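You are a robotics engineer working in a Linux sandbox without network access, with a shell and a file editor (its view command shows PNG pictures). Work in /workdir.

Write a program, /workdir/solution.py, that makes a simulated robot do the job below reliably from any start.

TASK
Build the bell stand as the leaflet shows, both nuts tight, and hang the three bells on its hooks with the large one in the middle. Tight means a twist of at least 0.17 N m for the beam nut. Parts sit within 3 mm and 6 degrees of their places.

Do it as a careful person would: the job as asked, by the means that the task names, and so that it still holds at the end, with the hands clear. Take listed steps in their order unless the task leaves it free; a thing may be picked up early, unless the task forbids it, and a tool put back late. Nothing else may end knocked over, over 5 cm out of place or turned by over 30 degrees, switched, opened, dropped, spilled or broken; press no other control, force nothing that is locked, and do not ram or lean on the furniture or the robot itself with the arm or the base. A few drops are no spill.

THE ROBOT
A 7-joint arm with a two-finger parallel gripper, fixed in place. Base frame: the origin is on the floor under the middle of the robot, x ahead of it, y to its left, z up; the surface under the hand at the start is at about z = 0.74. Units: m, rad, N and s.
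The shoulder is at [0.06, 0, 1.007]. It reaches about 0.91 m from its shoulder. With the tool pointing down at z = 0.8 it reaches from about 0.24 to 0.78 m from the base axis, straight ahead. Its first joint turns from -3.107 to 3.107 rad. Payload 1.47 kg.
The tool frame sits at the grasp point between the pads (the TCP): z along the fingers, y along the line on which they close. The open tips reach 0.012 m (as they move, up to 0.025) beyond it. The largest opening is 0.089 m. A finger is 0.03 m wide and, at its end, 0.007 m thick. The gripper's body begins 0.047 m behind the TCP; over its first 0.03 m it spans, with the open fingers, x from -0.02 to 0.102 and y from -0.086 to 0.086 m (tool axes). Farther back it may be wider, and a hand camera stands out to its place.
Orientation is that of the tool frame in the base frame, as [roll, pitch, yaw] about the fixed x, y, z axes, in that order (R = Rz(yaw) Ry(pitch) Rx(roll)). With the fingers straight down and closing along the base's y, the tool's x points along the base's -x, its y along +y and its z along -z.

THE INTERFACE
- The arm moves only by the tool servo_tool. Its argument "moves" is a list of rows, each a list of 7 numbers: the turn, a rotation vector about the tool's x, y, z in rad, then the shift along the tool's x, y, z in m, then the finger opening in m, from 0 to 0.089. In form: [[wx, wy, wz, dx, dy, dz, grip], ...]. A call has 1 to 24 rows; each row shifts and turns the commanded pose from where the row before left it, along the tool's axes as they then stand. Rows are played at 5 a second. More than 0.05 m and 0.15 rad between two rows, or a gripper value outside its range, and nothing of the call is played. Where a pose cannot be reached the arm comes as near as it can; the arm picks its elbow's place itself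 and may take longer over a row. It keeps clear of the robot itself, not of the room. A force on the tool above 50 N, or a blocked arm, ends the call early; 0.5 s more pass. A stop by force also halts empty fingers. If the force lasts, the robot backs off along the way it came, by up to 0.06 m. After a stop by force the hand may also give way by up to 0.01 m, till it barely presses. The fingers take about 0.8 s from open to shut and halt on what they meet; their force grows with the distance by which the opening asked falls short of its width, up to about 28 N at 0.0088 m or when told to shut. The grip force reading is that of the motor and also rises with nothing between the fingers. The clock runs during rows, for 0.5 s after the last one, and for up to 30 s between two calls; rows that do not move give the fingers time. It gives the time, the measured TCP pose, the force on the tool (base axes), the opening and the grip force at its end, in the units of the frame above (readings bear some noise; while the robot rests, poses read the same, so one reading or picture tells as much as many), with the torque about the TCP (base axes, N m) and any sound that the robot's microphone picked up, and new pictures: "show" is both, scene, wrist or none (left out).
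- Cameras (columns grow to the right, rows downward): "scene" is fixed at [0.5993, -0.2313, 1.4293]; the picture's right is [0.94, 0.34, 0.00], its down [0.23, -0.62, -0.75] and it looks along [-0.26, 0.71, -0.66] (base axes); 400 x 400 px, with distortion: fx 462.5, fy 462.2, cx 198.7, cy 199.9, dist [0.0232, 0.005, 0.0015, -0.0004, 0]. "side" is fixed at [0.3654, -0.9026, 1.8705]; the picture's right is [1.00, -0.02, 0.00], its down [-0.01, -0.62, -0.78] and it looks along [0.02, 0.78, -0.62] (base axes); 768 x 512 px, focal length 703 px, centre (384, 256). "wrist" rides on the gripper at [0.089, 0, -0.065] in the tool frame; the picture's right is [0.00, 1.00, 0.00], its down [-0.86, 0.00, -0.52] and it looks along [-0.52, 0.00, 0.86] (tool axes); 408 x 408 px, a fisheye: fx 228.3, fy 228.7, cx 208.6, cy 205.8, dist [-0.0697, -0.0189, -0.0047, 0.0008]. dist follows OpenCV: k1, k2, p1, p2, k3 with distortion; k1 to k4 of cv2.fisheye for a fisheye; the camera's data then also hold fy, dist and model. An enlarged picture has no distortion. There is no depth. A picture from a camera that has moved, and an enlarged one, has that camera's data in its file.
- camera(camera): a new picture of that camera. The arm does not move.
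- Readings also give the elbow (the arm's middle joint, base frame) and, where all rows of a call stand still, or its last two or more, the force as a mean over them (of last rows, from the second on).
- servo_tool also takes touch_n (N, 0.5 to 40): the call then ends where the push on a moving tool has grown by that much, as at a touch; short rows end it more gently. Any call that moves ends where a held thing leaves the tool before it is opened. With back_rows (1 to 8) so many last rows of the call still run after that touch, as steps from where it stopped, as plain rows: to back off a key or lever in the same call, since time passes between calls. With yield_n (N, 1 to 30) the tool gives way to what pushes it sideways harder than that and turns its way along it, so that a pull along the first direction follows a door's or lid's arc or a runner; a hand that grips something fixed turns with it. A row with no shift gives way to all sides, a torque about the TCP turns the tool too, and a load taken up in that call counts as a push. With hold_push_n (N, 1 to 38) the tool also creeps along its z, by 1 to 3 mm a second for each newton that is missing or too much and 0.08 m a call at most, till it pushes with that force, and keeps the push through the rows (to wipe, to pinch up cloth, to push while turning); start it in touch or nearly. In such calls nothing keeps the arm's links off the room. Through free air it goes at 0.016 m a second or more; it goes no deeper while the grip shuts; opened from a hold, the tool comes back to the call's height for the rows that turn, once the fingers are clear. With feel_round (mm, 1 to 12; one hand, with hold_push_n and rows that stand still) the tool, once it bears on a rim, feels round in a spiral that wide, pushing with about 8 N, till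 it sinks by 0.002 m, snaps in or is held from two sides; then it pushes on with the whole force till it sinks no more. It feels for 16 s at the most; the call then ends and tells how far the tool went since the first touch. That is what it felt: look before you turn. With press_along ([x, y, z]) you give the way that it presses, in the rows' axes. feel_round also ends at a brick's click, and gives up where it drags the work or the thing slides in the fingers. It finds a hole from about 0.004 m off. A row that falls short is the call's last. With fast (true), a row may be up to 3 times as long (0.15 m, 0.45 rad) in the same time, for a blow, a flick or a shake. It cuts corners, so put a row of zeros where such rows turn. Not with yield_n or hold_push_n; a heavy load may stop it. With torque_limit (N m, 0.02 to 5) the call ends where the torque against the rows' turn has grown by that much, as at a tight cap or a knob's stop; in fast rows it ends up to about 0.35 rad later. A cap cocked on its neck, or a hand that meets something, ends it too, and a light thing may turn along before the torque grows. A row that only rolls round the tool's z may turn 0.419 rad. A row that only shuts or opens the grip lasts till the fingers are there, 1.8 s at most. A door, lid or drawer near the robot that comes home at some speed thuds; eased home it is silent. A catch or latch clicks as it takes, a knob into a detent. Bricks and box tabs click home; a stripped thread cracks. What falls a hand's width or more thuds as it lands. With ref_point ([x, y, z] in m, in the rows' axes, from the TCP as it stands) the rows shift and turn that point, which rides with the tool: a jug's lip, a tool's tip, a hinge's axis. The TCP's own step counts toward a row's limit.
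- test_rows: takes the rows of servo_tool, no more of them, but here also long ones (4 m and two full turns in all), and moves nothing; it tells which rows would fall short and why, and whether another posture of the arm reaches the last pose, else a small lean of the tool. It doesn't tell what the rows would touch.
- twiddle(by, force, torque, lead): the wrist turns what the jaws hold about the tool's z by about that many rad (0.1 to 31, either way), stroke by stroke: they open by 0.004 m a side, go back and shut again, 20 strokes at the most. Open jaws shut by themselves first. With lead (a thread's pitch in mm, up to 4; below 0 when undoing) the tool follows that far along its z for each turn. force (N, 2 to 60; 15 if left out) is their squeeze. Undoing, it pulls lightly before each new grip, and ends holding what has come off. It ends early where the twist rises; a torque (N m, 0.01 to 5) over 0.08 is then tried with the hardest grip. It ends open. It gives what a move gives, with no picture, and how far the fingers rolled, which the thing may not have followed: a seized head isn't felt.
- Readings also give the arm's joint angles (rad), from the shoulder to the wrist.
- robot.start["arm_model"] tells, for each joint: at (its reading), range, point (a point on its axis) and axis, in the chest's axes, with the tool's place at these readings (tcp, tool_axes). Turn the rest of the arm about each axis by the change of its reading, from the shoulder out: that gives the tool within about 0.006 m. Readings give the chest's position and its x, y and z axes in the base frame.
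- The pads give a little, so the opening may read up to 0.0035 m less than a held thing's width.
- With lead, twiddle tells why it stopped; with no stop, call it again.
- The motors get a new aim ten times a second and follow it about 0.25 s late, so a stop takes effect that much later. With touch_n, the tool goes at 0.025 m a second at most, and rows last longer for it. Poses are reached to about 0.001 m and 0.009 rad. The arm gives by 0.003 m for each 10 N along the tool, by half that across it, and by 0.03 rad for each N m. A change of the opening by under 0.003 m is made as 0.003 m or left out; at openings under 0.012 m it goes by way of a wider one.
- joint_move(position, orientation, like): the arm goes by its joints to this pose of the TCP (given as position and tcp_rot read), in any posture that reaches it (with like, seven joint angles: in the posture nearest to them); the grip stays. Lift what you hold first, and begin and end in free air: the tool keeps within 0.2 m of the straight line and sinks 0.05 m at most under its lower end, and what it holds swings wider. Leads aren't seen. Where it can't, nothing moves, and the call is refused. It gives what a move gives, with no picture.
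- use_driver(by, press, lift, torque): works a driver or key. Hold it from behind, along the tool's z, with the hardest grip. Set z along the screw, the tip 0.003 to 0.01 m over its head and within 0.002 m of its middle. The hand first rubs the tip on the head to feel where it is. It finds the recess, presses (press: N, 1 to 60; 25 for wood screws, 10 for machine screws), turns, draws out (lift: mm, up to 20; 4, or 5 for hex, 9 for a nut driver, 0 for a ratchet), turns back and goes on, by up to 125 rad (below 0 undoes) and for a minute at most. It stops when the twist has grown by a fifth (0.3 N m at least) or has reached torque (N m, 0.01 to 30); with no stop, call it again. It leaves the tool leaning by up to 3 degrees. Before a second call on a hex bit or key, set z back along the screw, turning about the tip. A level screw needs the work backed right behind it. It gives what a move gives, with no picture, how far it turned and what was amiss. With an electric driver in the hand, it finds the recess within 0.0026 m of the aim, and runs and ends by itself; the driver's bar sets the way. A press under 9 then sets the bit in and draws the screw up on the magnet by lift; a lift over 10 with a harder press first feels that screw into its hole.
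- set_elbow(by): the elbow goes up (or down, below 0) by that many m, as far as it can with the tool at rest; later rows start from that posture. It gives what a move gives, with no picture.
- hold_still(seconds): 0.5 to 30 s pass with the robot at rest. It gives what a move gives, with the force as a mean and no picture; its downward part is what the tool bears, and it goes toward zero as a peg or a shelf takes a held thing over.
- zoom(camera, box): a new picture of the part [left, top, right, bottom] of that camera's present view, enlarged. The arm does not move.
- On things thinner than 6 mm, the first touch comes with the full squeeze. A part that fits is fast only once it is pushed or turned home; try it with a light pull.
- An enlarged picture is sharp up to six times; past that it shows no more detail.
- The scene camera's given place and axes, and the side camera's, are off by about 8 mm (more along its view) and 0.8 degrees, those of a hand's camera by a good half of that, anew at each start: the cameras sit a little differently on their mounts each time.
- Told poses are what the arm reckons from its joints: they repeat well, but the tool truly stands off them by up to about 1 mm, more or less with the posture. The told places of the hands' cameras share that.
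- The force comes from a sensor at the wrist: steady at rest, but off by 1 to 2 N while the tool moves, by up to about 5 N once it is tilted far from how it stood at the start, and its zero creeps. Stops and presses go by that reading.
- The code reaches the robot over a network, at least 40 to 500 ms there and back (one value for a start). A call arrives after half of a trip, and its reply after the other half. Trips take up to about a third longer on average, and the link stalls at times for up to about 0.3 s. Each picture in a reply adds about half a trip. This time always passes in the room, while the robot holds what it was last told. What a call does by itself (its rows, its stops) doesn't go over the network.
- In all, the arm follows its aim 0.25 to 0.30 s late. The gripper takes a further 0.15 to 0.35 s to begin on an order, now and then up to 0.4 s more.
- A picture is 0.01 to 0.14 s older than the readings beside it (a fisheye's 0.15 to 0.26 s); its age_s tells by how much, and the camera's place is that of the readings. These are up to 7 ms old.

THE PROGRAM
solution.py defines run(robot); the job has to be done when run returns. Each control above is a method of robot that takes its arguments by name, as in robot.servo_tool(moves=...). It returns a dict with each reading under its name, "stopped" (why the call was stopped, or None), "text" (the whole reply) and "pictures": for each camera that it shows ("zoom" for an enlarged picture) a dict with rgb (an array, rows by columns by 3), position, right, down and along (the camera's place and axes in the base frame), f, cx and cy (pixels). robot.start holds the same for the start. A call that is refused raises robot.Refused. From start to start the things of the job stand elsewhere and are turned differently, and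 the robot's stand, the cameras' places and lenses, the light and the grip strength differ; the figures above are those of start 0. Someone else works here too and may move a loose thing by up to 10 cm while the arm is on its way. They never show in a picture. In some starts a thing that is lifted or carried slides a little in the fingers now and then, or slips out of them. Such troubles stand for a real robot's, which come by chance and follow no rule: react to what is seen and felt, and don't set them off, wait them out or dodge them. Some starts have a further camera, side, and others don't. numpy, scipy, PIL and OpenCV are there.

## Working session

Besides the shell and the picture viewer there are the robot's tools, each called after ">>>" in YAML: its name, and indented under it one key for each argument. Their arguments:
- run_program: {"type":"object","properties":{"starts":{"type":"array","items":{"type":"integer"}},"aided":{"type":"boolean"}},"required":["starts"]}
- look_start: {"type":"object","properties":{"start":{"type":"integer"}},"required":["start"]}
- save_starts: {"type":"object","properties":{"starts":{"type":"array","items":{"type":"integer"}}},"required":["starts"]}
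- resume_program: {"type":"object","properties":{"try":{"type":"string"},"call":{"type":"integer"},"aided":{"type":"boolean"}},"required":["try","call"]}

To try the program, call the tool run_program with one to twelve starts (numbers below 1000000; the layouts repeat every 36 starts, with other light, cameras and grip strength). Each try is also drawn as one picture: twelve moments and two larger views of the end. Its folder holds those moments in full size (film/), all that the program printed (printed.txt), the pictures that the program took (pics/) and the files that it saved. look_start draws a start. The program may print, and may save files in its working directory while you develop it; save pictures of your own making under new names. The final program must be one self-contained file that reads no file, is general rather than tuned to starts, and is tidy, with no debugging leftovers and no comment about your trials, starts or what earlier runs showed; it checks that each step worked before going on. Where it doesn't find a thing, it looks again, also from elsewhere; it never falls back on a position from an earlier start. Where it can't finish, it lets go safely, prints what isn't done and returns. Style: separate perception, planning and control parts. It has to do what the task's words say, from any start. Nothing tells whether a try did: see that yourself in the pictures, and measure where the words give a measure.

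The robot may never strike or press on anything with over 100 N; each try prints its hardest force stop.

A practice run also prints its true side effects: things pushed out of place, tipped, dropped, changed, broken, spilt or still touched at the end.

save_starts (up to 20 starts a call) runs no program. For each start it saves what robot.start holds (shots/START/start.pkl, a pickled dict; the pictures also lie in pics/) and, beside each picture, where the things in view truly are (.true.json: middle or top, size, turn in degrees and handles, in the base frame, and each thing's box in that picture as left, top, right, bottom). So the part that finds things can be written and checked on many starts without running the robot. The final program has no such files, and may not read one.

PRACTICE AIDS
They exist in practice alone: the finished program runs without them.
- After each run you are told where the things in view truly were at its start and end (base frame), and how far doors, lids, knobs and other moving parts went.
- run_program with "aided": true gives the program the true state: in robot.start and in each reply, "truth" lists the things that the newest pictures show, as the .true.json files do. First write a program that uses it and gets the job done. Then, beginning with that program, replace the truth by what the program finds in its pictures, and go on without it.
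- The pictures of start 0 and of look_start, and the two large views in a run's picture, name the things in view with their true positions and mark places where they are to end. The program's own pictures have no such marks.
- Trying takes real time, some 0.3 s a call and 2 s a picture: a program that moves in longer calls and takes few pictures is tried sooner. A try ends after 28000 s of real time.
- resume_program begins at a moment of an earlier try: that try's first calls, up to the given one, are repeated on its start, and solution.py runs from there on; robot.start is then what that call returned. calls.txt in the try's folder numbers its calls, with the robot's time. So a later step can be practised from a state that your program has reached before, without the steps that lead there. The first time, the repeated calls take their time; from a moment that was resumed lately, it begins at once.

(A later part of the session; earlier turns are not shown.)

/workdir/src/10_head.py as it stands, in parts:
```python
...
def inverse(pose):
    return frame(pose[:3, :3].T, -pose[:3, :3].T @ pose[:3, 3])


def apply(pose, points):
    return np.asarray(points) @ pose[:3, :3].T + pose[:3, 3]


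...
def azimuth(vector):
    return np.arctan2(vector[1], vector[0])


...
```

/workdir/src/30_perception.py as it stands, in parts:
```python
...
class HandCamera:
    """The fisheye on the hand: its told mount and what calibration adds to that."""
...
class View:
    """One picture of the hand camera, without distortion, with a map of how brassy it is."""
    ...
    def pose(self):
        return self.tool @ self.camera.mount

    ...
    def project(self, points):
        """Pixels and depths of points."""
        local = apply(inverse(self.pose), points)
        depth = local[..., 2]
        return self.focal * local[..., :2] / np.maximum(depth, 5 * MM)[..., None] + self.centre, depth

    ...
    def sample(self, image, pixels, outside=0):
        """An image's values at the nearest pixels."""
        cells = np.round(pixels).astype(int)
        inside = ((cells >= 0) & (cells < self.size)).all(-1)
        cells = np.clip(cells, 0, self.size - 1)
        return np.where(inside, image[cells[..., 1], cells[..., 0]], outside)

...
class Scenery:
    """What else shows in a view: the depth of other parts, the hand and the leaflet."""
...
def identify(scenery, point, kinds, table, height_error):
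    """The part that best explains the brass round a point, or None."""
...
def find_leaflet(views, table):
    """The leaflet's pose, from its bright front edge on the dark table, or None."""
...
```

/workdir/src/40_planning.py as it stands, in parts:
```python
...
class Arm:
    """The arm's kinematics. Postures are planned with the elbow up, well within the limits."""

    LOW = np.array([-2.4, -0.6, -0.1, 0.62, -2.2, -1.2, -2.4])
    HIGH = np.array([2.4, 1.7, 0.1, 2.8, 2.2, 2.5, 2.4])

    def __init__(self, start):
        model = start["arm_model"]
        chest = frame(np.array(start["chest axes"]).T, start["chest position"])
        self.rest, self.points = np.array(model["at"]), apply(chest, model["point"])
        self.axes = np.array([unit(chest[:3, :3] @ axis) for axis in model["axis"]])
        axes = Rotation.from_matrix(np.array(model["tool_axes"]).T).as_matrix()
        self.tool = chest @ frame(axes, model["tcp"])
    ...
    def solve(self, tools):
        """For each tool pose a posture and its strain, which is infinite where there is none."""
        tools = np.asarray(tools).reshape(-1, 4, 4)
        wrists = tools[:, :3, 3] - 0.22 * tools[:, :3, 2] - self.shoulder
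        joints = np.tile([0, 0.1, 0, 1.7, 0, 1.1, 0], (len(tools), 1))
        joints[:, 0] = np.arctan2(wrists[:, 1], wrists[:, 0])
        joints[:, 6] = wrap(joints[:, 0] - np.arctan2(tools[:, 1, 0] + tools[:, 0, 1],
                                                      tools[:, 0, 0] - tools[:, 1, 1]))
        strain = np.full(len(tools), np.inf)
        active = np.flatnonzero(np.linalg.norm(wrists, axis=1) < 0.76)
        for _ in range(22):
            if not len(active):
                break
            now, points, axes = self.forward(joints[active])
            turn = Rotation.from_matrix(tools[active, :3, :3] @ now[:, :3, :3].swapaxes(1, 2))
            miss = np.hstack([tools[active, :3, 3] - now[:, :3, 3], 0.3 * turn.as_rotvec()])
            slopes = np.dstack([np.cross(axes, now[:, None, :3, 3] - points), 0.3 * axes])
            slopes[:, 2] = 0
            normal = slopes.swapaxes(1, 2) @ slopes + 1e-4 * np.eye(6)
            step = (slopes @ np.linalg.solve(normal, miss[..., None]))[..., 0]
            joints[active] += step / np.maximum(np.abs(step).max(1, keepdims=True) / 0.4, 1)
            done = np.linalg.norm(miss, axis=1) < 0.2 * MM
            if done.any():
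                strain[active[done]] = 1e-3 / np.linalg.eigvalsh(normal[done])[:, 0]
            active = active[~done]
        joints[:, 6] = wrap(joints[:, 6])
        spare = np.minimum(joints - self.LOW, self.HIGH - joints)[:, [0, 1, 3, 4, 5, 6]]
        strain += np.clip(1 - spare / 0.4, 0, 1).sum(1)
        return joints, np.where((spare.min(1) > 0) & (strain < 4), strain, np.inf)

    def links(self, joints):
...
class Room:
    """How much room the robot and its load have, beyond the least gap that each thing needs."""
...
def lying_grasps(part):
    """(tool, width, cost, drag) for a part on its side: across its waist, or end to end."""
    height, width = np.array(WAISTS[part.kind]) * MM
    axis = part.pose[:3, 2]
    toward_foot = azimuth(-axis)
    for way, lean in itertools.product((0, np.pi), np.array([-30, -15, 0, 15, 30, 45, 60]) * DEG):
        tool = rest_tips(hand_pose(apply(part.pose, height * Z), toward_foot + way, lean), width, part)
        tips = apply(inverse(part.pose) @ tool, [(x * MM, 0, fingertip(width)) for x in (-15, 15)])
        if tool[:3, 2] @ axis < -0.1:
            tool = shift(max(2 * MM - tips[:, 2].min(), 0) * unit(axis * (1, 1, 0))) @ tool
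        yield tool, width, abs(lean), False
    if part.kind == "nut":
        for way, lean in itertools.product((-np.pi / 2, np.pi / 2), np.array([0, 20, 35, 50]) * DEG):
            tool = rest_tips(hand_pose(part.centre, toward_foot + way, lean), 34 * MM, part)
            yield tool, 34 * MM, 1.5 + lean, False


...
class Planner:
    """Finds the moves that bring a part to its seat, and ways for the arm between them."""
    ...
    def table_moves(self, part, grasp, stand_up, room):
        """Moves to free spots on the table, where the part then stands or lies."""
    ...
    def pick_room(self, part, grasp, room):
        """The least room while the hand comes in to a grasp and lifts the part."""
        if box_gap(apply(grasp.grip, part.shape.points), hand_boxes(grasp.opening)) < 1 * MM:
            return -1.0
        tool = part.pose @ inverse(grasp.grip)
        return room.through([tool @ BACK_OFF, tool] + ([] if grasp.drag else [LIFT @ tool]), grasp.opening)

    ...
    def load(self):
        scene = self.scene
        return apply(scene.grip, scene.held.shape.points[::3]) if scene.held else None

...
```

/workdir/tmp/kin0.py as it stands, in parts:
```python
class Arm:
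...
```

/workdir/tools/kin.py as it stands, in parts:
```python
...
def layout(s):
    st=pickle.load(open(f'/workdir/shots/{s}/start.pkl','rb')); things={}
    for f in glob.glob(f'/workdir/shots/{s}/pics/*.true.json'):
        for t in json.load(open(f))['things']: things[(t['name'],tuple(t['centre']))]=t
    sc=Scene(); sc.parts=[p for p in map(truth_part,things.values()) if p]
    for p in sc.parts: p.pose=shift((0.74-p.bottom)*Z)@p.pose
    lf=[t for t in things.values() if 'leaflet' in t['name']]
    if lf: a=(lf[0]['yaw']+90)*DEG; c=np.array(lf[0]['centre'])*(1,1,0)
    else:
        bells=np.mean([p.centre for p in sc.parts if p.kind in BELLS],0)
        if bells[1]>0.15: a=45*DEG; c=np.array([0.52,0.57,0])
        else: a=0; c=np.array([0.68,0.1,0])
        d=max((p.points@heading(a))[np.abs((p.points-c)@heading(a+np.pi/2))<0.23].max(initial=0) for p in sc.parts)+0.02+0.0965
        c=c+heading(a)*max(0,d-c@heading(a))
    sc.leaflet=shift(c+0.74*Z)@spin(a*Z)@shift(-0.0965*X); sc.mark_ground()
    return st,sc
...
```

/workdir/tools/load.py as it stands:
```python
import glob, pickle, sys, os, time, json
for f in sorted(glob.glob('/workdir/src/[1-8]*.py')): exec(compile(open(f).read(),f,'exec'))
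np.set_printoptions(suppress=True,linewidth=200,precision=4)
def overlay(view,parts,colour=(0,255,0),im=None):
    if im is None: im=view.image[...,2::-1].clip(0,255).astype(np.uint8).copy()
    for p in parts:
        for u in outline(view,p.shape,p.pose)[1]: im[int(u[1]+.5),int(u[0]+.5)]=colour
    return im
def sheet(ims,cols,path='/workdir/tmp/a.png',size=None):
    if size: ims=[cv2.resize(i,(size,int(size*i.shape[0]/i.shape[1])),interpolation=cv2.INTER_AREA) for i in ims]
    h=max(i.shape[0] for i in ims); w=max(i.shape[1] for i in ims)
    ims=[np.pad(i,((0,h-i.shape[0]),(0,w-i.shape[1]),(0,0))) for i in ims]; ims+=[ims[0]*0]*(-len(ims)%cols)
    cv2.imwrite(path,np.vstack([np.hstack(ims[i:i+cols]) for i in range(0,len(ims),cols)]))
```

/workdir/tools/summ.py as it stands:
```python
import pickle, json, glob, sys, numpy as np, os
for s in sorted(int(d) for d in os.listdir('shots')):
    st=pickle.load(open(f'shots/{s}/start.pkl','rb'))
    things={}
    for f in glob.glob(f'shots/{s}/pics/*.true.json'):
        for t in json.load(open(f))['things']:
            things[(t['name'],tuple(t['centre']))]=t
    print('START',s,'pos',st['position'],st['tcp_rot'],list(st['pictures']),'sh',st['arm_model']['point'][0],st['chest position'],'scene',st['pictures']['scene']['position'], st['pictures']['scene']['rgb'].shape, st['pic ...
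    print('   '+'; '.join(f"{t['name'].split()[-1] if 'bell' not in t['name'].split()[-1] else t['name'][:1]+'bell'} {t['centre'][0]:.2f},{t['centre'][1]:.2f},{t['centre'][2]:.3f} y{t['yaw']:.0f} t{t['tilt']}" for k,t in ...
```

```bash
cd /workdir && cat > tmp/t.py <<'EOF'
__name__='x'
exec(open('tools/kin.py').read())
for s in (10,11):
    st,sc=layout(s); arm=Arm(st); pl=Planner(sc,arm); print(arm.home)
    for part in sc.parts:
        if part.kind!='nut': continue
        room=Room(sc,arm,part); print(s,part.centre,np.degrees(azimuth(part.pose[:3,2])-azimuth(part.centre-arm.shoulder)))
        for tool,w,c,d in lying_grasps(part):
            q,st_=arm.solve([tool]); g=Grasp(inverse(tool)@part.pose,w,round(w+.014,3),c,d)
            qq,ss=arm.solve([tool@BACK_OFF,LIFT@tool])
            print(w,round(np.degrees(np.arctan2(tool[2,0],-tool[2,2]))),round(tool[:3,2]@part.pose[:3,2],2),q[0].round(2),st_.round(1),ss.round(1),round(pl.pick_room(part,g,room),4),len(pl.table_moves(part,g,True,room)))
EOF
python3 tmp/t.py
```

```text
[-0.0004 -0.178   0.      1.7731 -0.0001  1.5465 -0.    ]
10 [ 0.289  -0.097   0.7523] -135.0293359238676
0.025 -30 0.54 [-0.18  0.06  0.    2.64 -0.34  0.93 -0.29] [0.6] [0.3 0.6] 0.0228 0
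0.025 -15 0.31 [-0.3  -0.13  0.    2.84 -0.27  0.65 -0.45] [inf] [1.2 inf] -1.0 0
0.025 0 0.05 [-0.38 -0.24  0.    3.01 -0.    0.37 -0.77] [inf] [inf inf] -1.0 0
0.025 15 -0.21 [-0.38 -0.34  0.    3.12  0.83  0.24 -1.55] [inf] [inf inf] -1.0 0
0.025 30 -0.45 [-0.56 -0.34  0.    3.11  1.46  0.42 -2.33] [inf] [inf inf] -1.0 249
0.025 45 -0.67 [-0.94 -0.22  0.    3.09  1.55  0.76 -2.76] [inf] [inf inf] -1.0 250
0.025 60 -0.84 [-1.27  0.09  0.    3.01  1.46  1.05 -3.09] [inf] [inf inf] -1.0 265
0.025 -30 -0.45 [-0.56 -0.34  0.    3.11  1.46  0.42  0.81] [inf] [inf inf] -1.0 0
0.025 -15 -0.21 [-0.38 -0.34  0.    3.12  0.83  0.24  1.59] [inf] [inf inf] -1.0 0
0.025 0 0.05 [-0.38 -0.24  0.    3.01 -0.    0.37  2.37] [inf] [inf inf] -1.0 0
0.025 15 0.31 [-0.3  -0.13  0.    2.84 -0.27  0.65  2.7 ] [inf] [inf inf] -1.0 0
0.025 30 0.54 [-0.18  0.06  0.    2.64 -0.34  0.93  2.85] [inf] [inf inf] -1.0 0
0.025 45 0.74 [-0.09  0.29  0.    2.41 -0.36  1.19  2.93] [inf] [inf inf] -1.0 0
0.025 60 0.89 [-0.03  0.53  0.    2.18 -0.36  1.45  2.97] [inf] [inf inf] -1.0 0
0.034 0 0.05 [-0.4  -0.26  0.    3.03 -0.    0.37  0.79] [inf] [inf inf] -1.0 0
0.034 20 0.05 [-0.46 -0.31  0.    3.09 -1.19  0.25  1.87] [inf] [inf inf] -1.0 0
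0.034 35 0.04 [-0.18 -0.3   0.    3.09 -1.59  0.51  2.5 ] [inf] [inf inf] -1.0 0
0.034 50 0.03 [ 0.23 -0.13  0.    3.07 -1.56  0.86  2.88] [inf] [inf inf] -1.0 0
0.034 0 0.05 [-0.4  -0.26  0.    3.03 -0.    0.37 -2.36] [inf] [inf inf] -1.0 0
0.034 20 0.05 [-0.53 -0.09  0.    2.8   0.32  0.74 -2.75] [inf] [inf inf] -1.0 0
0.034 35 0.04 [-0.64  0.12  0.    2.58  0.36  1.01 -2.88] [inf] [inf inf] -1.0 0
0.034 50 0.03 [-0.73  0.35  0.    2.36  0.36  1.27 -2.95] [inf] [inf inf] -1.0 0
10 [0.497  0.392  0.7523] 49.10232133766428
0.025 -30 0.54 [0.65 0.55 0.   1.98 1.01 0.5  1.33] [0.2] [0.1 0.1] -0.0012 0
0.025 -15 0.31 [0.69 0.57 0.   1.91 0.41 0.53 1.9 ] [0.1] [0.1 0.1] -0.0026 0
0.025 0 0.05 [ 0.72  0.64  0.    1.75 -0.    0.75  2.28] [0.8] [0.8 0.8] -0.0031 0
0.025 15 -0.21 [ 0.8   0.79  0.    1.46 -0.21  1.09  2.47] [inf] [inf inf] -1.0 0
0.025 30 -0.45 [ 0.88  1.02  0.    1.07 -0.33  1.47  2.53] [inf] [inf inf] -1.0 197
0.025 45 -0.67 [ 0.95  1.61  0.    0.06 -0.49  2.08  2.4 ] [inf] [inf inf] -1.0 202
0.025 60 -0.84 [ 0.99  1.55  0.    0.27 -0.59  2.17  2.46] [inf] [inf inf] -1.0 240
0.025 -30 -0.45 [ 0.88  1.02  0.    1.07 -0.33  1.47 -0.61] [0.2] [2.1 0.3] 0.03 24
0.025 -15 -0.21 [ 0.8   0.79  0.    1.46 -0.21  1.09 -0.67] [0.1] [0.1 0.1] 0.0164 0
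0.025 0 0.05 [ 0.72  0.64  0.    1.75 -0.    0.75 -0.86] [0.1] [0.1 0.1] -0.004 0
0.025 15 0.31 [ 0.69  0.57  0.    1.91  0.41  0.53 -1.25] [0.1] [0.1 0.1] -0.0026 0
0.025 30 0.54 [ 0.65  0.55  0.    1.98  1.    0.5  -1.81] [0.2] [0.1 0.1] -0.0012 0
0.025 45 0.74 [ 0.56  0.56  0.    2.01  1.45  0.66 -2.29] [0.8] [0.6 0.6] -0.0037 0
0.025 60 0.89 [ 0.44  0.63  0.    2.03  1.68  0.92 -2.58] [inf] [inf inf] -1.0 0
0.034 0 0.05 [ 0.73  0.65  0.    1.73 -0.    0.76 -2.43] [inf] [inf inf] -1.0 0
0.034 20 0.05 [ 0.66  0.85  0.    1.35  0.22  1.24 -2.6 ] [inf] [inf inf] -1.0 0
0.034 35 0.04 [ 0.59  1.17  0.    0.8   0.32  1.69 -2.61] [inf] [inf inf] -1.0 0
0.034 50 0.03 [ 0.53  1.49  0.    0.29  0.43  2.1  -2.56] [inf] [inf inf] -1.0 0
0.034 0 0.05 [ 0.73  0.65  0.    1.73 -0.    0.76  0.71] [0.1] [0.1 0.1] -0.003 0
0.034 20 0.05 [ 0.76  0.56  0.    1.96 -0.6   0.42  1.26] [0.2] [0.1 0.1] -0.0025 0
0.034 35 0.04 [ 0.79  0.54  0.    2.01 -1.3   0.43  1.95] [0.2] [0.2 0.2] -0.0039 0
0.034 50 0.03 [ 0.89  0.55  0.    2.06 -1.74  0.64  2.44] [inf] [1. 1.] -1.0 0
[ 0.0001 -0.1783  0.      1.7735  0.0001  1.5465 -0.0001]
11 [0.257  0.626  0.7523] -68.53401476427973
0.025 -30 0.54 [ 1.41  0.81  0.    1.51 -0.72  0.83 -1.31] [0.1] [0.1 0.1] 0.018 0
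0.025 -15 0.31 [ 1.34  0.82  0.    1.46 -0.35  0.82 -1.64] [0.1] [0.1 0.1] 0.03 0
0.025 0 0.05 [ 1.27  0.87  0.    1.34  0.    0.93 -1.94] [0.1] [0.2 0.1] 0.0157 0
0.025 15 -0.21 [ 1.18  1.    0.    1.1   0.25  1.18 -2.14] [0.6] [0.8 0.6] -0.0036 0
0.025 30 -0.45 [ 1.09  1.26  0.    0.65  0.44  1.53 -2.2 ] [2.8] [inf 2.9] -1.0 135
0.025 45 -0.67 [ 1.01  1.46  0.    0.35  0.62  1.79 -2.2 ] [inf] [inf inf] -1.0 144
0.025 60 -0.84 [ 1.01  0.1   0.    1.7   0.    1.1  -2.2 ] [inf] [inf inf] -1.0 200
0.025 -30 -0.45 [1.09 1.26 0.   0.65 0.44 1.53 0.94] [2.2] [inf 2.4] -1.0 45
0.025 -15 -0.21 [1.18 1.   0.   1.1  0.25 1.18 1.  ] [0.2] [0.5 0.2] -0.0036 0
0.025 0 0.05 [1.27 0.87 0.   1.35 0.   0.93 1.2 ] [0.1] [0.2 0.1] 0.0018 0
0.025 15 0.31 [ 1.34  0.82  0.    1.46 -0.35  0.82  1.5 ] [0.1] [0.1 0.1] 0.0018 0
0.025 30 0.54 [ 1.41  0.81  0.    1.51 -0.72  0.83  1.83] [0.1] [0.1 0.1] 0.018 0
0.025 45 0.74 [ 1.49  0.85  0.    1.5  -1.02  0.96  2.12] [0.4] [0.3 0.3] 0.0014 0
0.025 60 0.89 [ 1.58  0.94  0.    1.46 -1.24  1.16  2.32] [0.9] [0.8 0.8] -0.004 0
0.034 0 0.05 [ 1.27  0.88  0.    1.33  0.    0.93 -0.37] [0.1] [0.2 0.1] 0.0085 0
0.034 20 0.05 [ 1.26  0.72  0.    1.72  0.34  0.4  -0.68] [0.2] [0.1 0.1] -0.004 0
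0.034 35 0.04 [ 1.3   0.69  0.    1.81  1.28  0.2  -1.55] [0.5] [0.4 0.4] -0.004 0
0.034 50 0.03 [ 1.24  0.68  0.    1.83  2.14  0.36 -2.44] [inf] [inf 1.7] -1.0 0
0.034 0 0.05 [1.27 0.88 0.   1.33 0.   0.93 2.77] [inf] [inf inf] -1.0 0
0.034 20 0.05 [ 1.31  1.21  0.    0.68 -0.11  1.57  2.83] [inf] [inf inf] -1.0 0
0.034 35 0.04 [1.33 0.1  0.   1.7  0.   1.1  2.83] [inf] [inf inf] -1.0 0
0.034 50 0.03 [1.34 0.1  0.   1.7  0.   1.1  2.85] [inf] [inf inf] -1.0 0
11 [0.326  0.794  0.7523] -97.48067501932834
0.025 -30 0.54 [ 1.38  0.1   0.    1.7   0.    1.1  -1.31] [inf] [inf inf] -1.0 0
0.025 -15 0.31 [ 1.32  0.1   0.    1.7   0.    1.1  -1.37] [inf] [inf inf] -1.0 0
0.025 0 0.05 [ 1.25  0.1   0.    1.7   0.    1.1  -1.43] [inf] [inf inf] -1.0 0
0.025 15 -0.21 [ 1.17  0.1   0.    1.7   0.    1.1  -1.52] [inf] [inf inf] -1.0 0
0.025 30 -0.45 [ 1.1   0.1   0.    1.7   0.    1.1  -1.58] [inf] [inf inf] -1.0 147
0.025 45 -0.67 [ 1.04  0.1   0.    1.7   0.    1.1  -1.64] [inf] [inf inf] -1.0 156
0.025 60 -0.84 [ 1.    0.1   0.    1.7   0.    1.1  -1.69] [inf] [inf inf] -1.0 214
0.025 -30 -0.45 [1.1  0.1  0.   1.7  0.   1.1  1.56] [inf] [inf inf] -1.0 41
0.025 -15 -0.21 [1.17 0.1  0.   1.7  0.   1.1  1.63] [inf] [inf inf] -1.0 0
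0.025 0 0.05 [1.25 0.1  0.   1.7  0.   1.1  1.71] [inf] [inf inf] -1.0 0
0.025 15 0.31 [1.32 0.1  0.   1.7  0.   1.1  1.77] [inf] [inf inf] -1.0 0
0.025 30 0.54 [1.38 0.1  0.   1.7  0.   1.1  1.83] [inf] [inf inf] -1.0 0
0.025 45 0.74 [1.44 0.1  0.   1.7  0.   1.1  1.89] [inf] [inf inf] -1.0 0
0.025 60 0.89 [1.48 0.1  0.   1.7  0.   1.1  1.94] [inf] [inf inf] -1.0 0
0.034 0 0.05 [1.25 0.1  0.   1.7  0.   1.1  0.13] [inf] [inf inf] -1.0 0
0.034 20 0.05 [1.26 0.1  0.   1.7  0.   1.1  0.14] [inf] [inf inf] -1.0 0
0.034 35 0.04 [ 1.26  1.32  0.    0.77 -0.18  0.46  0.28] [1.2] [0.2 0.9] -0.0012 0
0.034 50 0.03 [ 1.19  1.24  0.    1.   -1.05  0.06  1.09] [1.2] [1.  1.1] -0.0022 0
0.034 0 0.05 [ 1.25  0.1   0.    1.7   0.    1.1  -3.01] [inf] [inf inf] -1.0 0
0.034 20 0.05 [ 1.24  0.1   0.    1.7   0.    1.1  -3.02] [inf] [inf inf] -1.0 0
0.034 35 0.04 [ 1.23  0.1   0.    1.7   0.    1.1  -3.03] [inf] [inf inf] -1.0 0
0.034 50 0.03 [ 1.22  0.1   0.    1.7   0.    1.1  -3.03] [inf] [inf inf] -1.0 0
```

```bash
cd /workdir && python3 - <<'EOF'
import json,glob
miss=[s for s in range(26) if not any('leaflet' in t['name'] for f in glob.glob(f'shots/{s}/pics/*.true.json') for t in json.load(open(f))['things'])]
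print(miss,[s+36 for s in miss])
EOF
```

```text
[1, 2, 3, 5, 7, 11, 13, 18, 20, 22, 23, 25] [37, 38, 39, 41, 43, 47, 49, 54, 56, 58, 59, 61]
```

>>> save_starts:
  starts: [37,38,39,41,43,47,49,54,56,58,59,61]

```text
shots/37: start.pkl, pics/000_scene.true.json, pics/000_wrist.true.json, pics/000_side.true.json
shots/38: start.pkl, pics/000_scene.true.json, pics/000_wrist.true.json, pics/000_side.true.json
shots/39: start.pkl, pics/000_scene.true.json, pics/000_wrist.true.json, pics/000_side.true.json
shots/41: start.pkl, pics/000_scene.true.json, pics/000_wrist.true.json, pics/000_side.true.json
shots/43: start.pkl, pics/000_scene.true.json, pics/000_wrist.true.json, pics/000_side.true.json
shots/47: start.pkl, pics/000_scene.true.json, pics/000_wrist.true.json, pics/000_side.true.json
shots/49: start.pkl, pics/000_scene.true.json, pics/000_wrist.true.json, pics/000_side.true.json
shots/54: start.pkl, pics/000_scene.true.json, pics/000_wrist.true.json, pics/000_side.true.json
shots/56: start.pkl, pics/000_scene.true.json, pics/000_wrist.true.json, pics/000_side.true.json
shots/58: start.pkl, pics/000_scene.true.json, pics/000_wrist.true.json, pics/000_side.true.json
shots/59: start.pkl, pics/000_scene.true.json, pics/000_wrist.true.json, pics/000_side.true.json
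shots/61: start.pkl, pics/000_scene.true.json, pics/000_wrist.true.json, pics/000_side.true.json
```

```bash
cd /workdir && python3 - <<'EOF'
import json,glob
for s in [37, 38, 39, 41, 43, 47, 49, 54, 56, 58, 59, 61]:
    th=lambda s:{(t['name'],tuple(t['centre']),t['yaw']) for f in glob.glob(f'shots/{s}/pics/*.true.json') for t in json.load(open(f))['things']}
    print(s,len(th(s)&th(s-36)),len(th(s)),[t for t in th(s) if 'leaflet' in t[0]])
EOF
```

```text
37 9 10 [('bell stand leaflet', (0.649, 0.108, 0.873), -91.0)]
38 9 9 []
39 9 9 []
41 9 9 []
43 9 9 []
47 9 10 [('bell stand leaflet', (0.57, 0.628, 0.873), -45.0)]
49 9 10 [('bell stand leaflet', (0.448, 0.604, 0.873), -45.0)]
54 9 9 []
56 6 10 [('bell stand leaflet', (0.646, 0.156, 0.873), -89.0)]
58 9 9 []
59 9 10 [('bell stand leaflet', (0.519, 0.462, 0.873), -45.0)]
61 9 10 [('bell stand leaflet', (0.762, 0.097, 0.873), -91.0)]
```

```bash
cd /workdir && python3 tools/summ.py | grep -A1 -E "START (20|56) " | cut -c1-420 && python3 - <<'EOF'
p='/workdir/src/40_planning.py'; s=open(p).read()
s=s.replace('''    LOW = np.array([-2.4, -0.6, -0.1, 0.62, -2.2, -1.2, -2.4])
    HIGH = np.array([2.4, 1.7, 0.1, 2.8, 2.2, 2.5, 2.4])''','''    LOW = np.array([-2.4, -0.6, -0.1, 0.6, -2.4, -1.2, -2.85])
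    HIGH = np.array([2.4, 1.7, 0.1, 3.08, 2.4, 2.5, 2.85])
    EASY_LOW = np.array([-2.0, -0.3, -0.1, 0.95, -1.6, -0.8, -2.1])
    EASY_HIGH = np.array([2.0, 1.4, 0.1, 2.6, 1.6, 2.1, 2.1])''')
s=s.replace('''        spare = np.minimum(joints - self.LOW, self.HIGH - joints)[:, [0, 1, 3, 4, 5, 6]]
        strain += np.clip(1 - spare / 0.4, 0, 1).sum(1)
        return joints, np.where((spare.min(1) > 0) & (strain < 4), strain, np.inf)
''','''        within = ((joints > self.LOW) & (joints < self.HIGH)).all(1) & (strain < 3)
        strain += 3 * np.maximum(self.EASY_LOW - joints, joints - self.EASY_HIGH).clip(0).sum(1)
        return joints, np.where(within, strain, np.inf)
''')
s=s.replace("np.array([-30, -15, 0, 15, 30, 45, 60])","np.array([-30, -15, 0, 15, 30, 45, 60])")
open(p,'w').write(s)
p='/workdir/tools/kin.py'; s=open(p).read()
s=s.replace("    if lf: a=","""    if not lf and s<36: lf=[t for f in glob.glob(f'/workdir/shots/{s+36}/pics/*.true.json') for t in json.load(open(f))['things'] if 'leaflet' in t['name']]
    if not lf and s==5: lf=[x for l in pickle.load(open('/workdir/runs/008_start5/log.pkl','rb')) for x in l['truth'] if 'leaflet' in x['name']]
    if lf: a=""")
open(p,'w').write(s)
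EOF
cat > tmp/t.py <<'EOF'
exec(open('tools/load.py').read())
st=pickle.load(open(f'shots/8/start.pkl','rb')); cam=HandCamera(st); L=pickle.load(open(f'runs/006_start8/log.pkl','rb'))
l=[l for l in L if l['tag']=='nut'][0]; v=View(l['pic'],cam,l['w']); p=identify(Scenery(v,[]),v.hit(v.size/2,.752),['nut'],.74,.006); print(np.degrees(azimuth(p.pose[:3,2])),[t for t in l['truth'] if 'nut' in t['name']])
EOF
python3 tmp/t.py
(python3 tools/kin.py $(seq 0 12) > tmp/k1.txt & python3 tools/kin.py $(seq 13 25) > tmp/k2.txt; wait); cat tmp/k1.txt tmp/k2.txt
```

```text
START 20 pos [0.1502, 0.4871, 0.9954] [-3.141, 0.0, 3.141] ['scene', 'wrist', 'side'] sh [0.06, 0.0, 0.0] [-0.0, 0.0001, 1.0069] scene [-0.3739  1.4905  1.72  ] (400, 400, 3) 534.5 (408, 408, 3) 228.3 fisheye
   nut 0.31,0.26,0.752 y70 t93; nut 0.34,0.49,0.752 y67 t93; base 0.44,0.26,0.813 y-63 t0; pillar 0.29,0.38,0.792 y-131 t0; pillar 0.67,0.43,0.792 y-62 t0; beam 0.48,0.57,0.762 y90 t0; lbell 0.33,-0.07,0.775 y168 t0; sbell 0.28,0.19,0.770 y-76 t0; sbell 0.47,0.07,0.770 y-48 t0
--
START 56 pos [0.4336, 0.2402, 1.0795] [-3.142, 0.002, -3.14] ['scene', 'wrist', 'side'] sh [0.06, 0.0, 0.0] [-0.0, -0.0001, 1.007] scene [0.0487 0.7259 1.6063] (400, 400, 3) 400.5 (408, 408, 3) 228.3 fisheye
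   nut 0.31,0.26,0.752 y70 t93; nut 0.34,0.49,0.752 y67 t93; base 0.44,0.26,0.813 y-63 t0; leaflet 0.65,0.16,0.873 y-89 t0; pillar 0.29,0.38,0.792 y-131 t0; pillar 0.67,0.43,0.792 y-62 t0; beam 0.48,0.57,0.762 y90 t0; lbell 0.33,-0.07,0.775 y169 t0; sbell 0.28,0.19,0.770 y-76 t0; sbell 0.47,0.07,0.770 y-47 t0
-157.72033577008472 [{'name': 'beam nut', 'centre': [0.411, 0.417, 0.752], 'size': [0.025, 0.025, 0.033], 'yaw': -165.0, 'tilt': 93, 'foot_top_z': [0.739, 0.766]}, {'name': 'beam nut', 'centre': [0.243, 0.536, 0.752], 'size': [0.025, 0.025, 0.033], 'yaw': -158.0, 'tilt': 93, 'foot_top_z': [0.739, 0.766]}]
Still running in the background as job /tmp/bash_jobs.1000/f5945b954ffe (pid 2331).
```

```bash
cd /workdir && cat tmp/k1.txt tmp/k2.txt; top -bn1 | head -12; python3 -c "import numpy; numpy.show_config()" | grep -i -E "name|threads" | head
```

```text
0 pi0>S0(1.5,12,0s) pi0>S0(1.3,12,0s) be15>S15(5.1,22,0s) nu-30>T63(4.0,12,1s) nu0>S0(2.0,22,0s) nu0>T-1(5.6,11,2s) nu30>T-50(5.3,12,0s) nu0>S0(2.0,12,0s) sm-10>S-10(1.9,11,1s) la-10>S-10(2.0,11,0s) sm-10>S-10(2.0,11,0s) 6
1 pi0>S0(1.5,12,0s) !!!FAIL pillar no way was found to move the pillar 3
2 pi0>S0(1.7,22,0s) pi0>S0(1.2,12,0s) be30>S30(2.2,12,0s) nu30>T-51(4.4,22,1s) nu0>S0(1.9,12,0s) nu0>T-1(4.8,21,1s) nu30>T-50(3.5,12,1s) nu0>S0(2.0,22,0s) !!!FAIL large bell no clear path was found 6
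3 pi0>S0(1.5,12,0s) pi0>S0(1.3,12,0s) be0>S0(0.7,11,0s) nu30>T-51(3.5,12,1s) nu0>S0(1.8,11,0s) nu-30>T63(3.8,12,0s) nu0>S0(1.9,21,0s) !!!FAIL large bell no clear path was found 4
4 pi0>S0(1.4,12,0s) pi15>S15(2.1,12,0s) be0>S0(1.0,22,0s) nu30>T-51(4.5,12,1s) nu0>S0(1.9,22,0s) nu0>T1(4.4,21,3s) nu30>T-50(5.1,12,0s) nu0>S0(2.0,22,0s) !!!FAIL large bell no clear path was found 7
5 pi0>S0(1.7,22,0s) pi0>S0(1.4,22,0s) be15>S15(2.1,22,0s) nu30>T-51(4.4,22,1s) nu0>S0(2.0,22,0s) !!!FAIL nut no clear path was found 5
6 pi0>S0(1.6,22,0s) pi0>S0(1.3,12,0s) be0>S0(0.6,12,0s) nu45>T-48(3.8,22,1s) nu0>S0(2.0,13,0s) nu30>T-51(4.5,22,0s) nu0>S0(2.0,22,0s) !!!FAIL large bell no clear path was found 4
7 pi0>S0(1.4,12,0s) pi0>S0(1.3,12,0s) be15>S15(3.6,22,0s) nu-30>T63(4.0,22,1s) nu0>S0(1.9,22,0s) nu30>T31(6.2,21,5s) nu-15>T65(4.6,23,1s) nu0>S0(2.1,22,0s) !!!FAIL large bell no clear path was found 9
8 pi15>S15(2.1,12,0s) pi30>S30(2.5,12,0s) be0>S0(0.7,22,0s) nu-30>T63(4.2,21,1s) nu0>S0(2.1,22,0s) nu45>T-48(5.6,22,1s) nu0>S0(2.2,12,0s) !!!FAIL large bell no clear path was found 5
9 pi0>S0(1.3,12,0s) pi15>S15(2.4,12,1s) be0>S0(1.9,22,0s) nu-30>T63(4.2,12,0s) nu0>S0(2.0,22,0s) nu30>T-51(6.0,22,0s) nu0>S0(2.9,22,0s) !!!FAIL large bell no clear path was found 5
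13 pi0>S0(1.6,22,0s) pi0>S0(1.3,12,0s) beD30>T30(9.0,20,1s) be15>S15(3.0,12,0s) nu15>T16(5.6,21,3s) nu-15>T65(5.0,22,1s) nu0>S0(2.0,22,0s) nu15>T16(5.4,21,1s) nu-15>T65(4.4,12,0s) nu0>S0(2.1,22,0s) !!!FAIL large bell no clear path was found 8
14 pi0>S0(1.7,32,0s) pi0>S0(1.5,12,0s) be0>S0(0.6,22,0s) nu30>T-51(3.9,22,1s) nu0>S0(1.9,22,0s) nu-30>T63(4.1,22,0s) nu0>S0(1.9,22,0s) !!!FAIL large bell no clear path was found 5
15 pi0>S0(1.7,22,0s) pi0>S0(1.3,12,0s) !!!FAIL beam no way was found to move the beam 3
16 pi0>S0(1.4,12,0s) pi15>S15(2.0,12,0s) be30>S30(4.4,22,0s) nu-30>T63(4.0,12,1s) nu0>S0(1.8,22,0s) !!!FAIL nut no way was found to move the nut 2
17 pi0>S0(1.5,12,0s) pi0>S0(1.4,12,0s) be30>S30(4.0,23,0s) nu30>T-51(5.4,12,1s) nu0>S0(1.9,12,0s) nu-30>T63(6.3,23,1s) nu0>S0(2.1,22,0s) !!!FAIL large bell no clear path was found 5
18 pi0>S0(1.6,22,0s) pi0>S0(1.3,22,0s) be45>S45(5.1,22,0s) nu45>T-48(4.6,21,1s) nu0>S0(2.0,13,0s) nu-30>T63(4.6,21,1s) nu0>S0(2.0,22,0s) !!!FAIL large bell no clear path was found 5
19 pi0>S0(1.4,12,0s) pi15>S15(2.0,12,0s) be15>S15(1.4,12,0s) nu30>T-51(3.6,22,1s) nu0>S0(1.8,22,0s) nu-30>T63(4.0,21,0s) nu0>S0(2.0,22,0s) sm10>S10(2.4,21,1s) !!!FAIL large bell no clear path was found 5
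20 pi0>S0(1.4,12,0s) pi45>S45(3.5,22,0s) be0>S0(1.0,21,0s) nu0>T1(5.1,21,3s) nu-15>T65(4.3,12,0s) nu0>S0(2.0,21,0s) nu0>T1(6.4,23,1s) nu-30>T62(3.9,11,0s) nu0>S0(2.0,22,0s) !!!FAIL large bell no clear path was found 8
21 pi0>S0(1.5,12,0s) pi0>S0(1.4,12,0s) be30>S30(4.2,22,0s) nu-30>T63(4.6,21,1s) nu0>S0(2.1,22,0s) nu0>T1(5.6,21,1s) nu-30>T62(4.2,13,1s) nu0>S0(2.1,22,0s) !!!FAIL large bell no clear path was found 6
22 pi0>S0(1.6,22,0s) pi0>S0(1.3,12,0s) be15>S15(2.8,21,0s) nu-30>T63(3.5,22,1s) nu0>S0(1.9,22,0s) nu30>T-51(6.9,23,1s) nu0>S0(2.0,22,1s) !!!FAIL large bell no clear path was found 5
23 pi0>S0(1.5,22,0s) pi0>S0(1.8,12,0s) be0>S0(1.1,22,0s) nu30>T-51(3.8,12,1s) nu0>S0(1.8,22,0s) nu30>T-51(6.7,12,0s) nu0>S0(2.6,12,0s) !!!FAIL large bell no clear path was found 5
24 pi0>S0(1.5,11,0s) pi0>S0(1.5,12,0s) beD30>T30(6.2,20,1s) be0>S0(1.2,12,0s) nu30>T-51(3.7,22,0s) nu0>S0(1.8,22,0s) nu0>T-1(6.8,22,1s) nu-15>T65(6.2,22,1s) nu0>S0(2.0,22,0s) !!!FAIL large bell no clear path was found 6
25 pi0>S0(1.3,12,0s) pi0>S0(1.5,22,0s) beD30>T30(7.9,20,0s) be15>S15(3.0,22,0s) nu0>T1(7.6,22,3s) nu-15>T65(5.3,12,1s) nu0>S0(1.8,12,0s) nu30>T31(10.5,11,1s) nu-15>T65(6.1,12,1s) nu0>S0(2.0,22,0s) !!!FAIL large bell no clear path was found 9
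top - 01:19:25 up  1:08,  0 users,  load average: 1.07, 0.95, 0.58
Tasks: 83 total, 2 running, 81 sleep, 0 d-sleep, 0 stopped, 0 zombie
%Cpu(s): 51.2 us,  0.0 sy,  0.0 ni, 48.8 id,  0.0 wa,  0.0 hi,  0.0 si,  0.0 st 
MiB Mem :   3984.7 total,   3700.1 free,    333.6 used,    148.5 buff/cache     
MiB Swap:      0.0 total,      0.0 free,      0.0 used.   3651.1 avail Mem 

  PID USER      PR  NI    VIRT    RES    SHR S  %CPU  %MEM     TIME+ COMMAND
 2344 agent     20   0  513388 117488  53792 R  99.3   2.9   9:49.59 python3.13
    1 root      10 -10   65448  13344   9900 S   0.0   0.3   0:09.56 process_a+
    2 root      20   0       0      0      0 S   0.0   0.0   0:00.00 kthreadd
    3 root      20   0       0      0      0 S   0.0   0.0   0:00.00 pool_work+
    4 root       0 -20       0      0      0 I   0.0   0.0   0:00.00 kworker/R+
      "name": "gcc",
      "name": "cython",
      "name": "gcc",
      "name": "scipy-openblas",
      "openblas configuration": "OpenBLAS 0.3.30  USE64BITINT DYNAMIC_ARCH NO_AFFINITY Haswell MAX_THREADS=64",
      "name": "scipy-openblas",
      "openblas configuration": "OpenBLAS 0.3.30  USE64BITINT DYNAMIC_ARCH NO_AFFINITY Haswell MAX_THREADS=64",
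numpy/__config__.py:155: UserWarning: Install `pyyaml` for better output
  warnings.warn("Install `pyyaml` for better output", stacklevel=1)
```

```bash
cd /workdir && kill -- -$(cat /tmp/bash_jobs.1000/f5945b954ffe/pid); cat > tmp/t.py <<'EOF'
exec(open('tools/load.py').read())
ims=[]
for s in (1,5,11,12,15):
    st=pickle.load(open(f'shots/{s}/start.pkl','rb')); cam=HandCamera(st); L=pickle.load(open(f'runs/008_start{s}/log.pkl','rb'))
    views=[View(l['pic'],cam,0.089) for l in L]; T=find_leaflet(views,0.74)
    g=np.stack(np.meshgrid(np.arange(.75,-.75,-.002),np.arange(.3,-.4,-.002)),-1)[...,::-1]
    P=apply(T,np.dstack([g,0*g[...,0]])); tot=0;W=1e-9
    for v in views:
        u,d=v.project(P); w=v.sample(v.free,u,False)*(d>.1)/np.linalg.norm(P-v.pose[:3,3],axis=-1)**12
        tot=tot+w[...,None]*cv2.remap(v.image[...,:3].copy(),u.astype(np.float32),None,1); W=W+w
    im=(tot/W[...,None]).clip(0,255).astype(np.uint8)[...,::-1].copy()
    for x in (0,.193): im[int((.3-x)/.002),::4]=(0,0,255)
    ims.append(im)
sheet(ims,2)
EOF
python3 tmp/t.py
```

```text
(no output)
```

View /workdir/tmp/a.png

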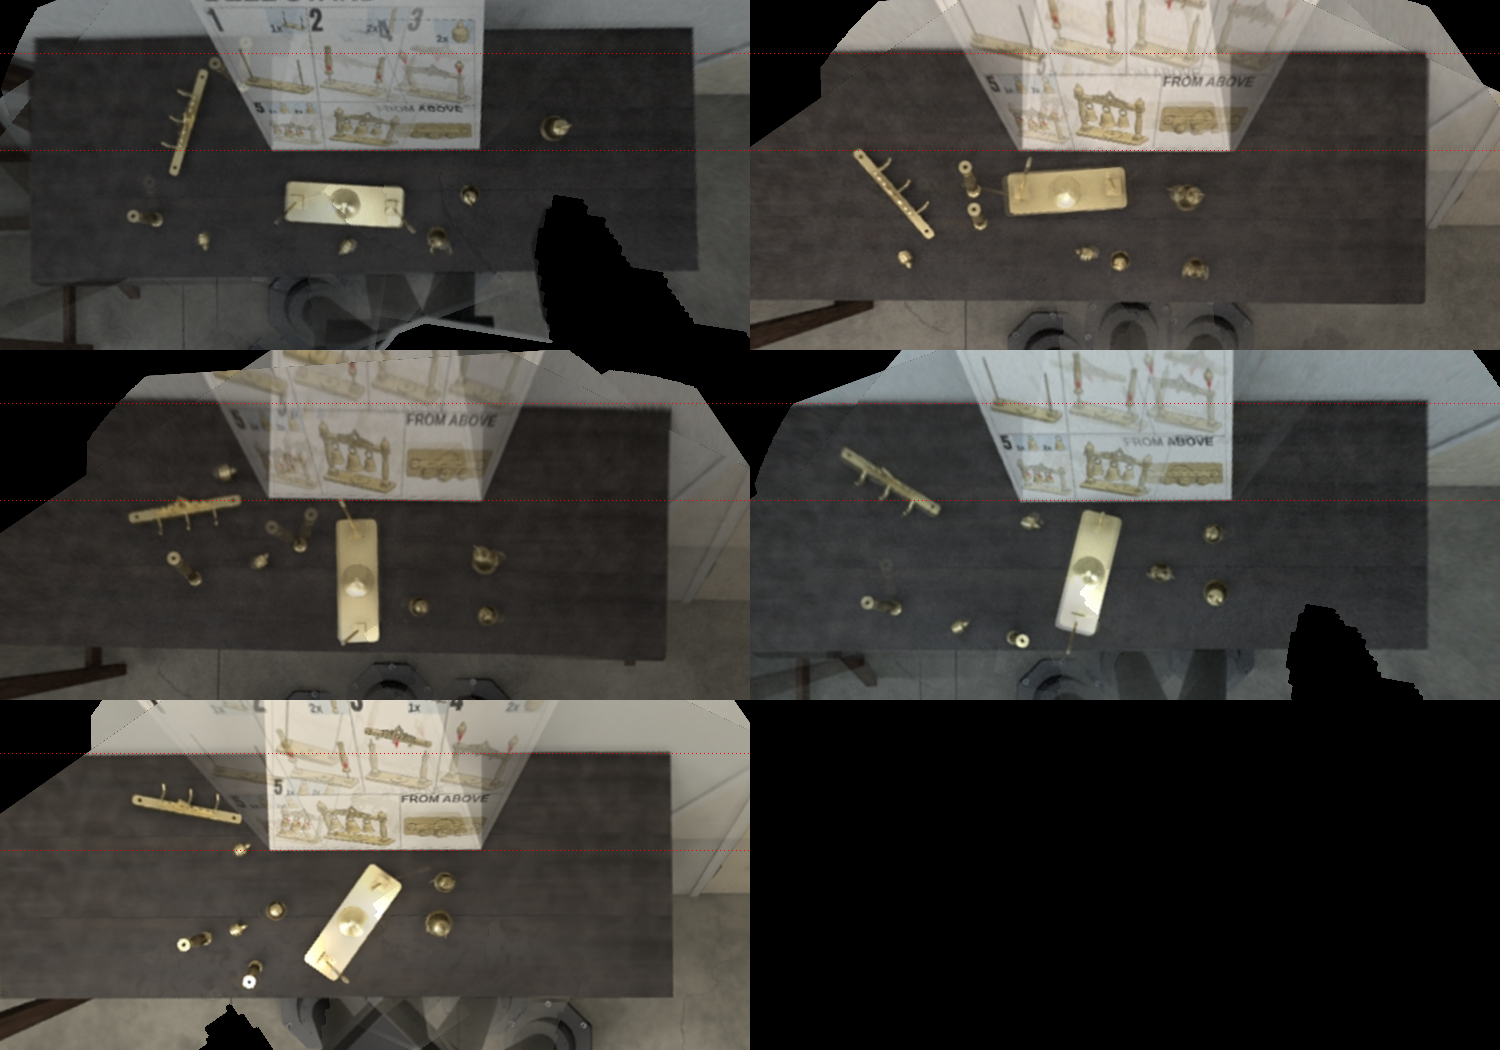

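```bash
cd /workdir && cat > tmp/t.py <<'EOF'
exec(open('tools/load.py').read())
ims=[]
for s in (1,5,11,12,15):
    st=pickle.load(open(f'shots/{s}/start.pkl','rb')); cam=HandCamera(st); L=pickle.load(open(f'runs/008_start{s}/log.pkl','rb'))
    views=[View(l['pic'],cam,0.089) for l in L]; T=find_leaflet(views,0.74)
    v=views[-1]; im=overlay(v,[])
    for x,c in ((.193,(0,0,255)),(.243,(0,255,0)),(.293,(255,0,0))):
      for z in (0,-.74):
        P=apply(T,[(x,y,z) for y in np.arange(-2.5,0,.02 if z==0 else .05)]); u,d=v.project(P)
        for a in u[d>.1]: cv2.circle(im,(int(a[0]),int(a[1])),0,c,-1)
    ims.append(cv2.resize(im[150:480,0:400],None,fx=1.6,fy=1.6))
sheet(ims,3)
EOF
python3 tmp/t.py
```

```text
(no output)
```

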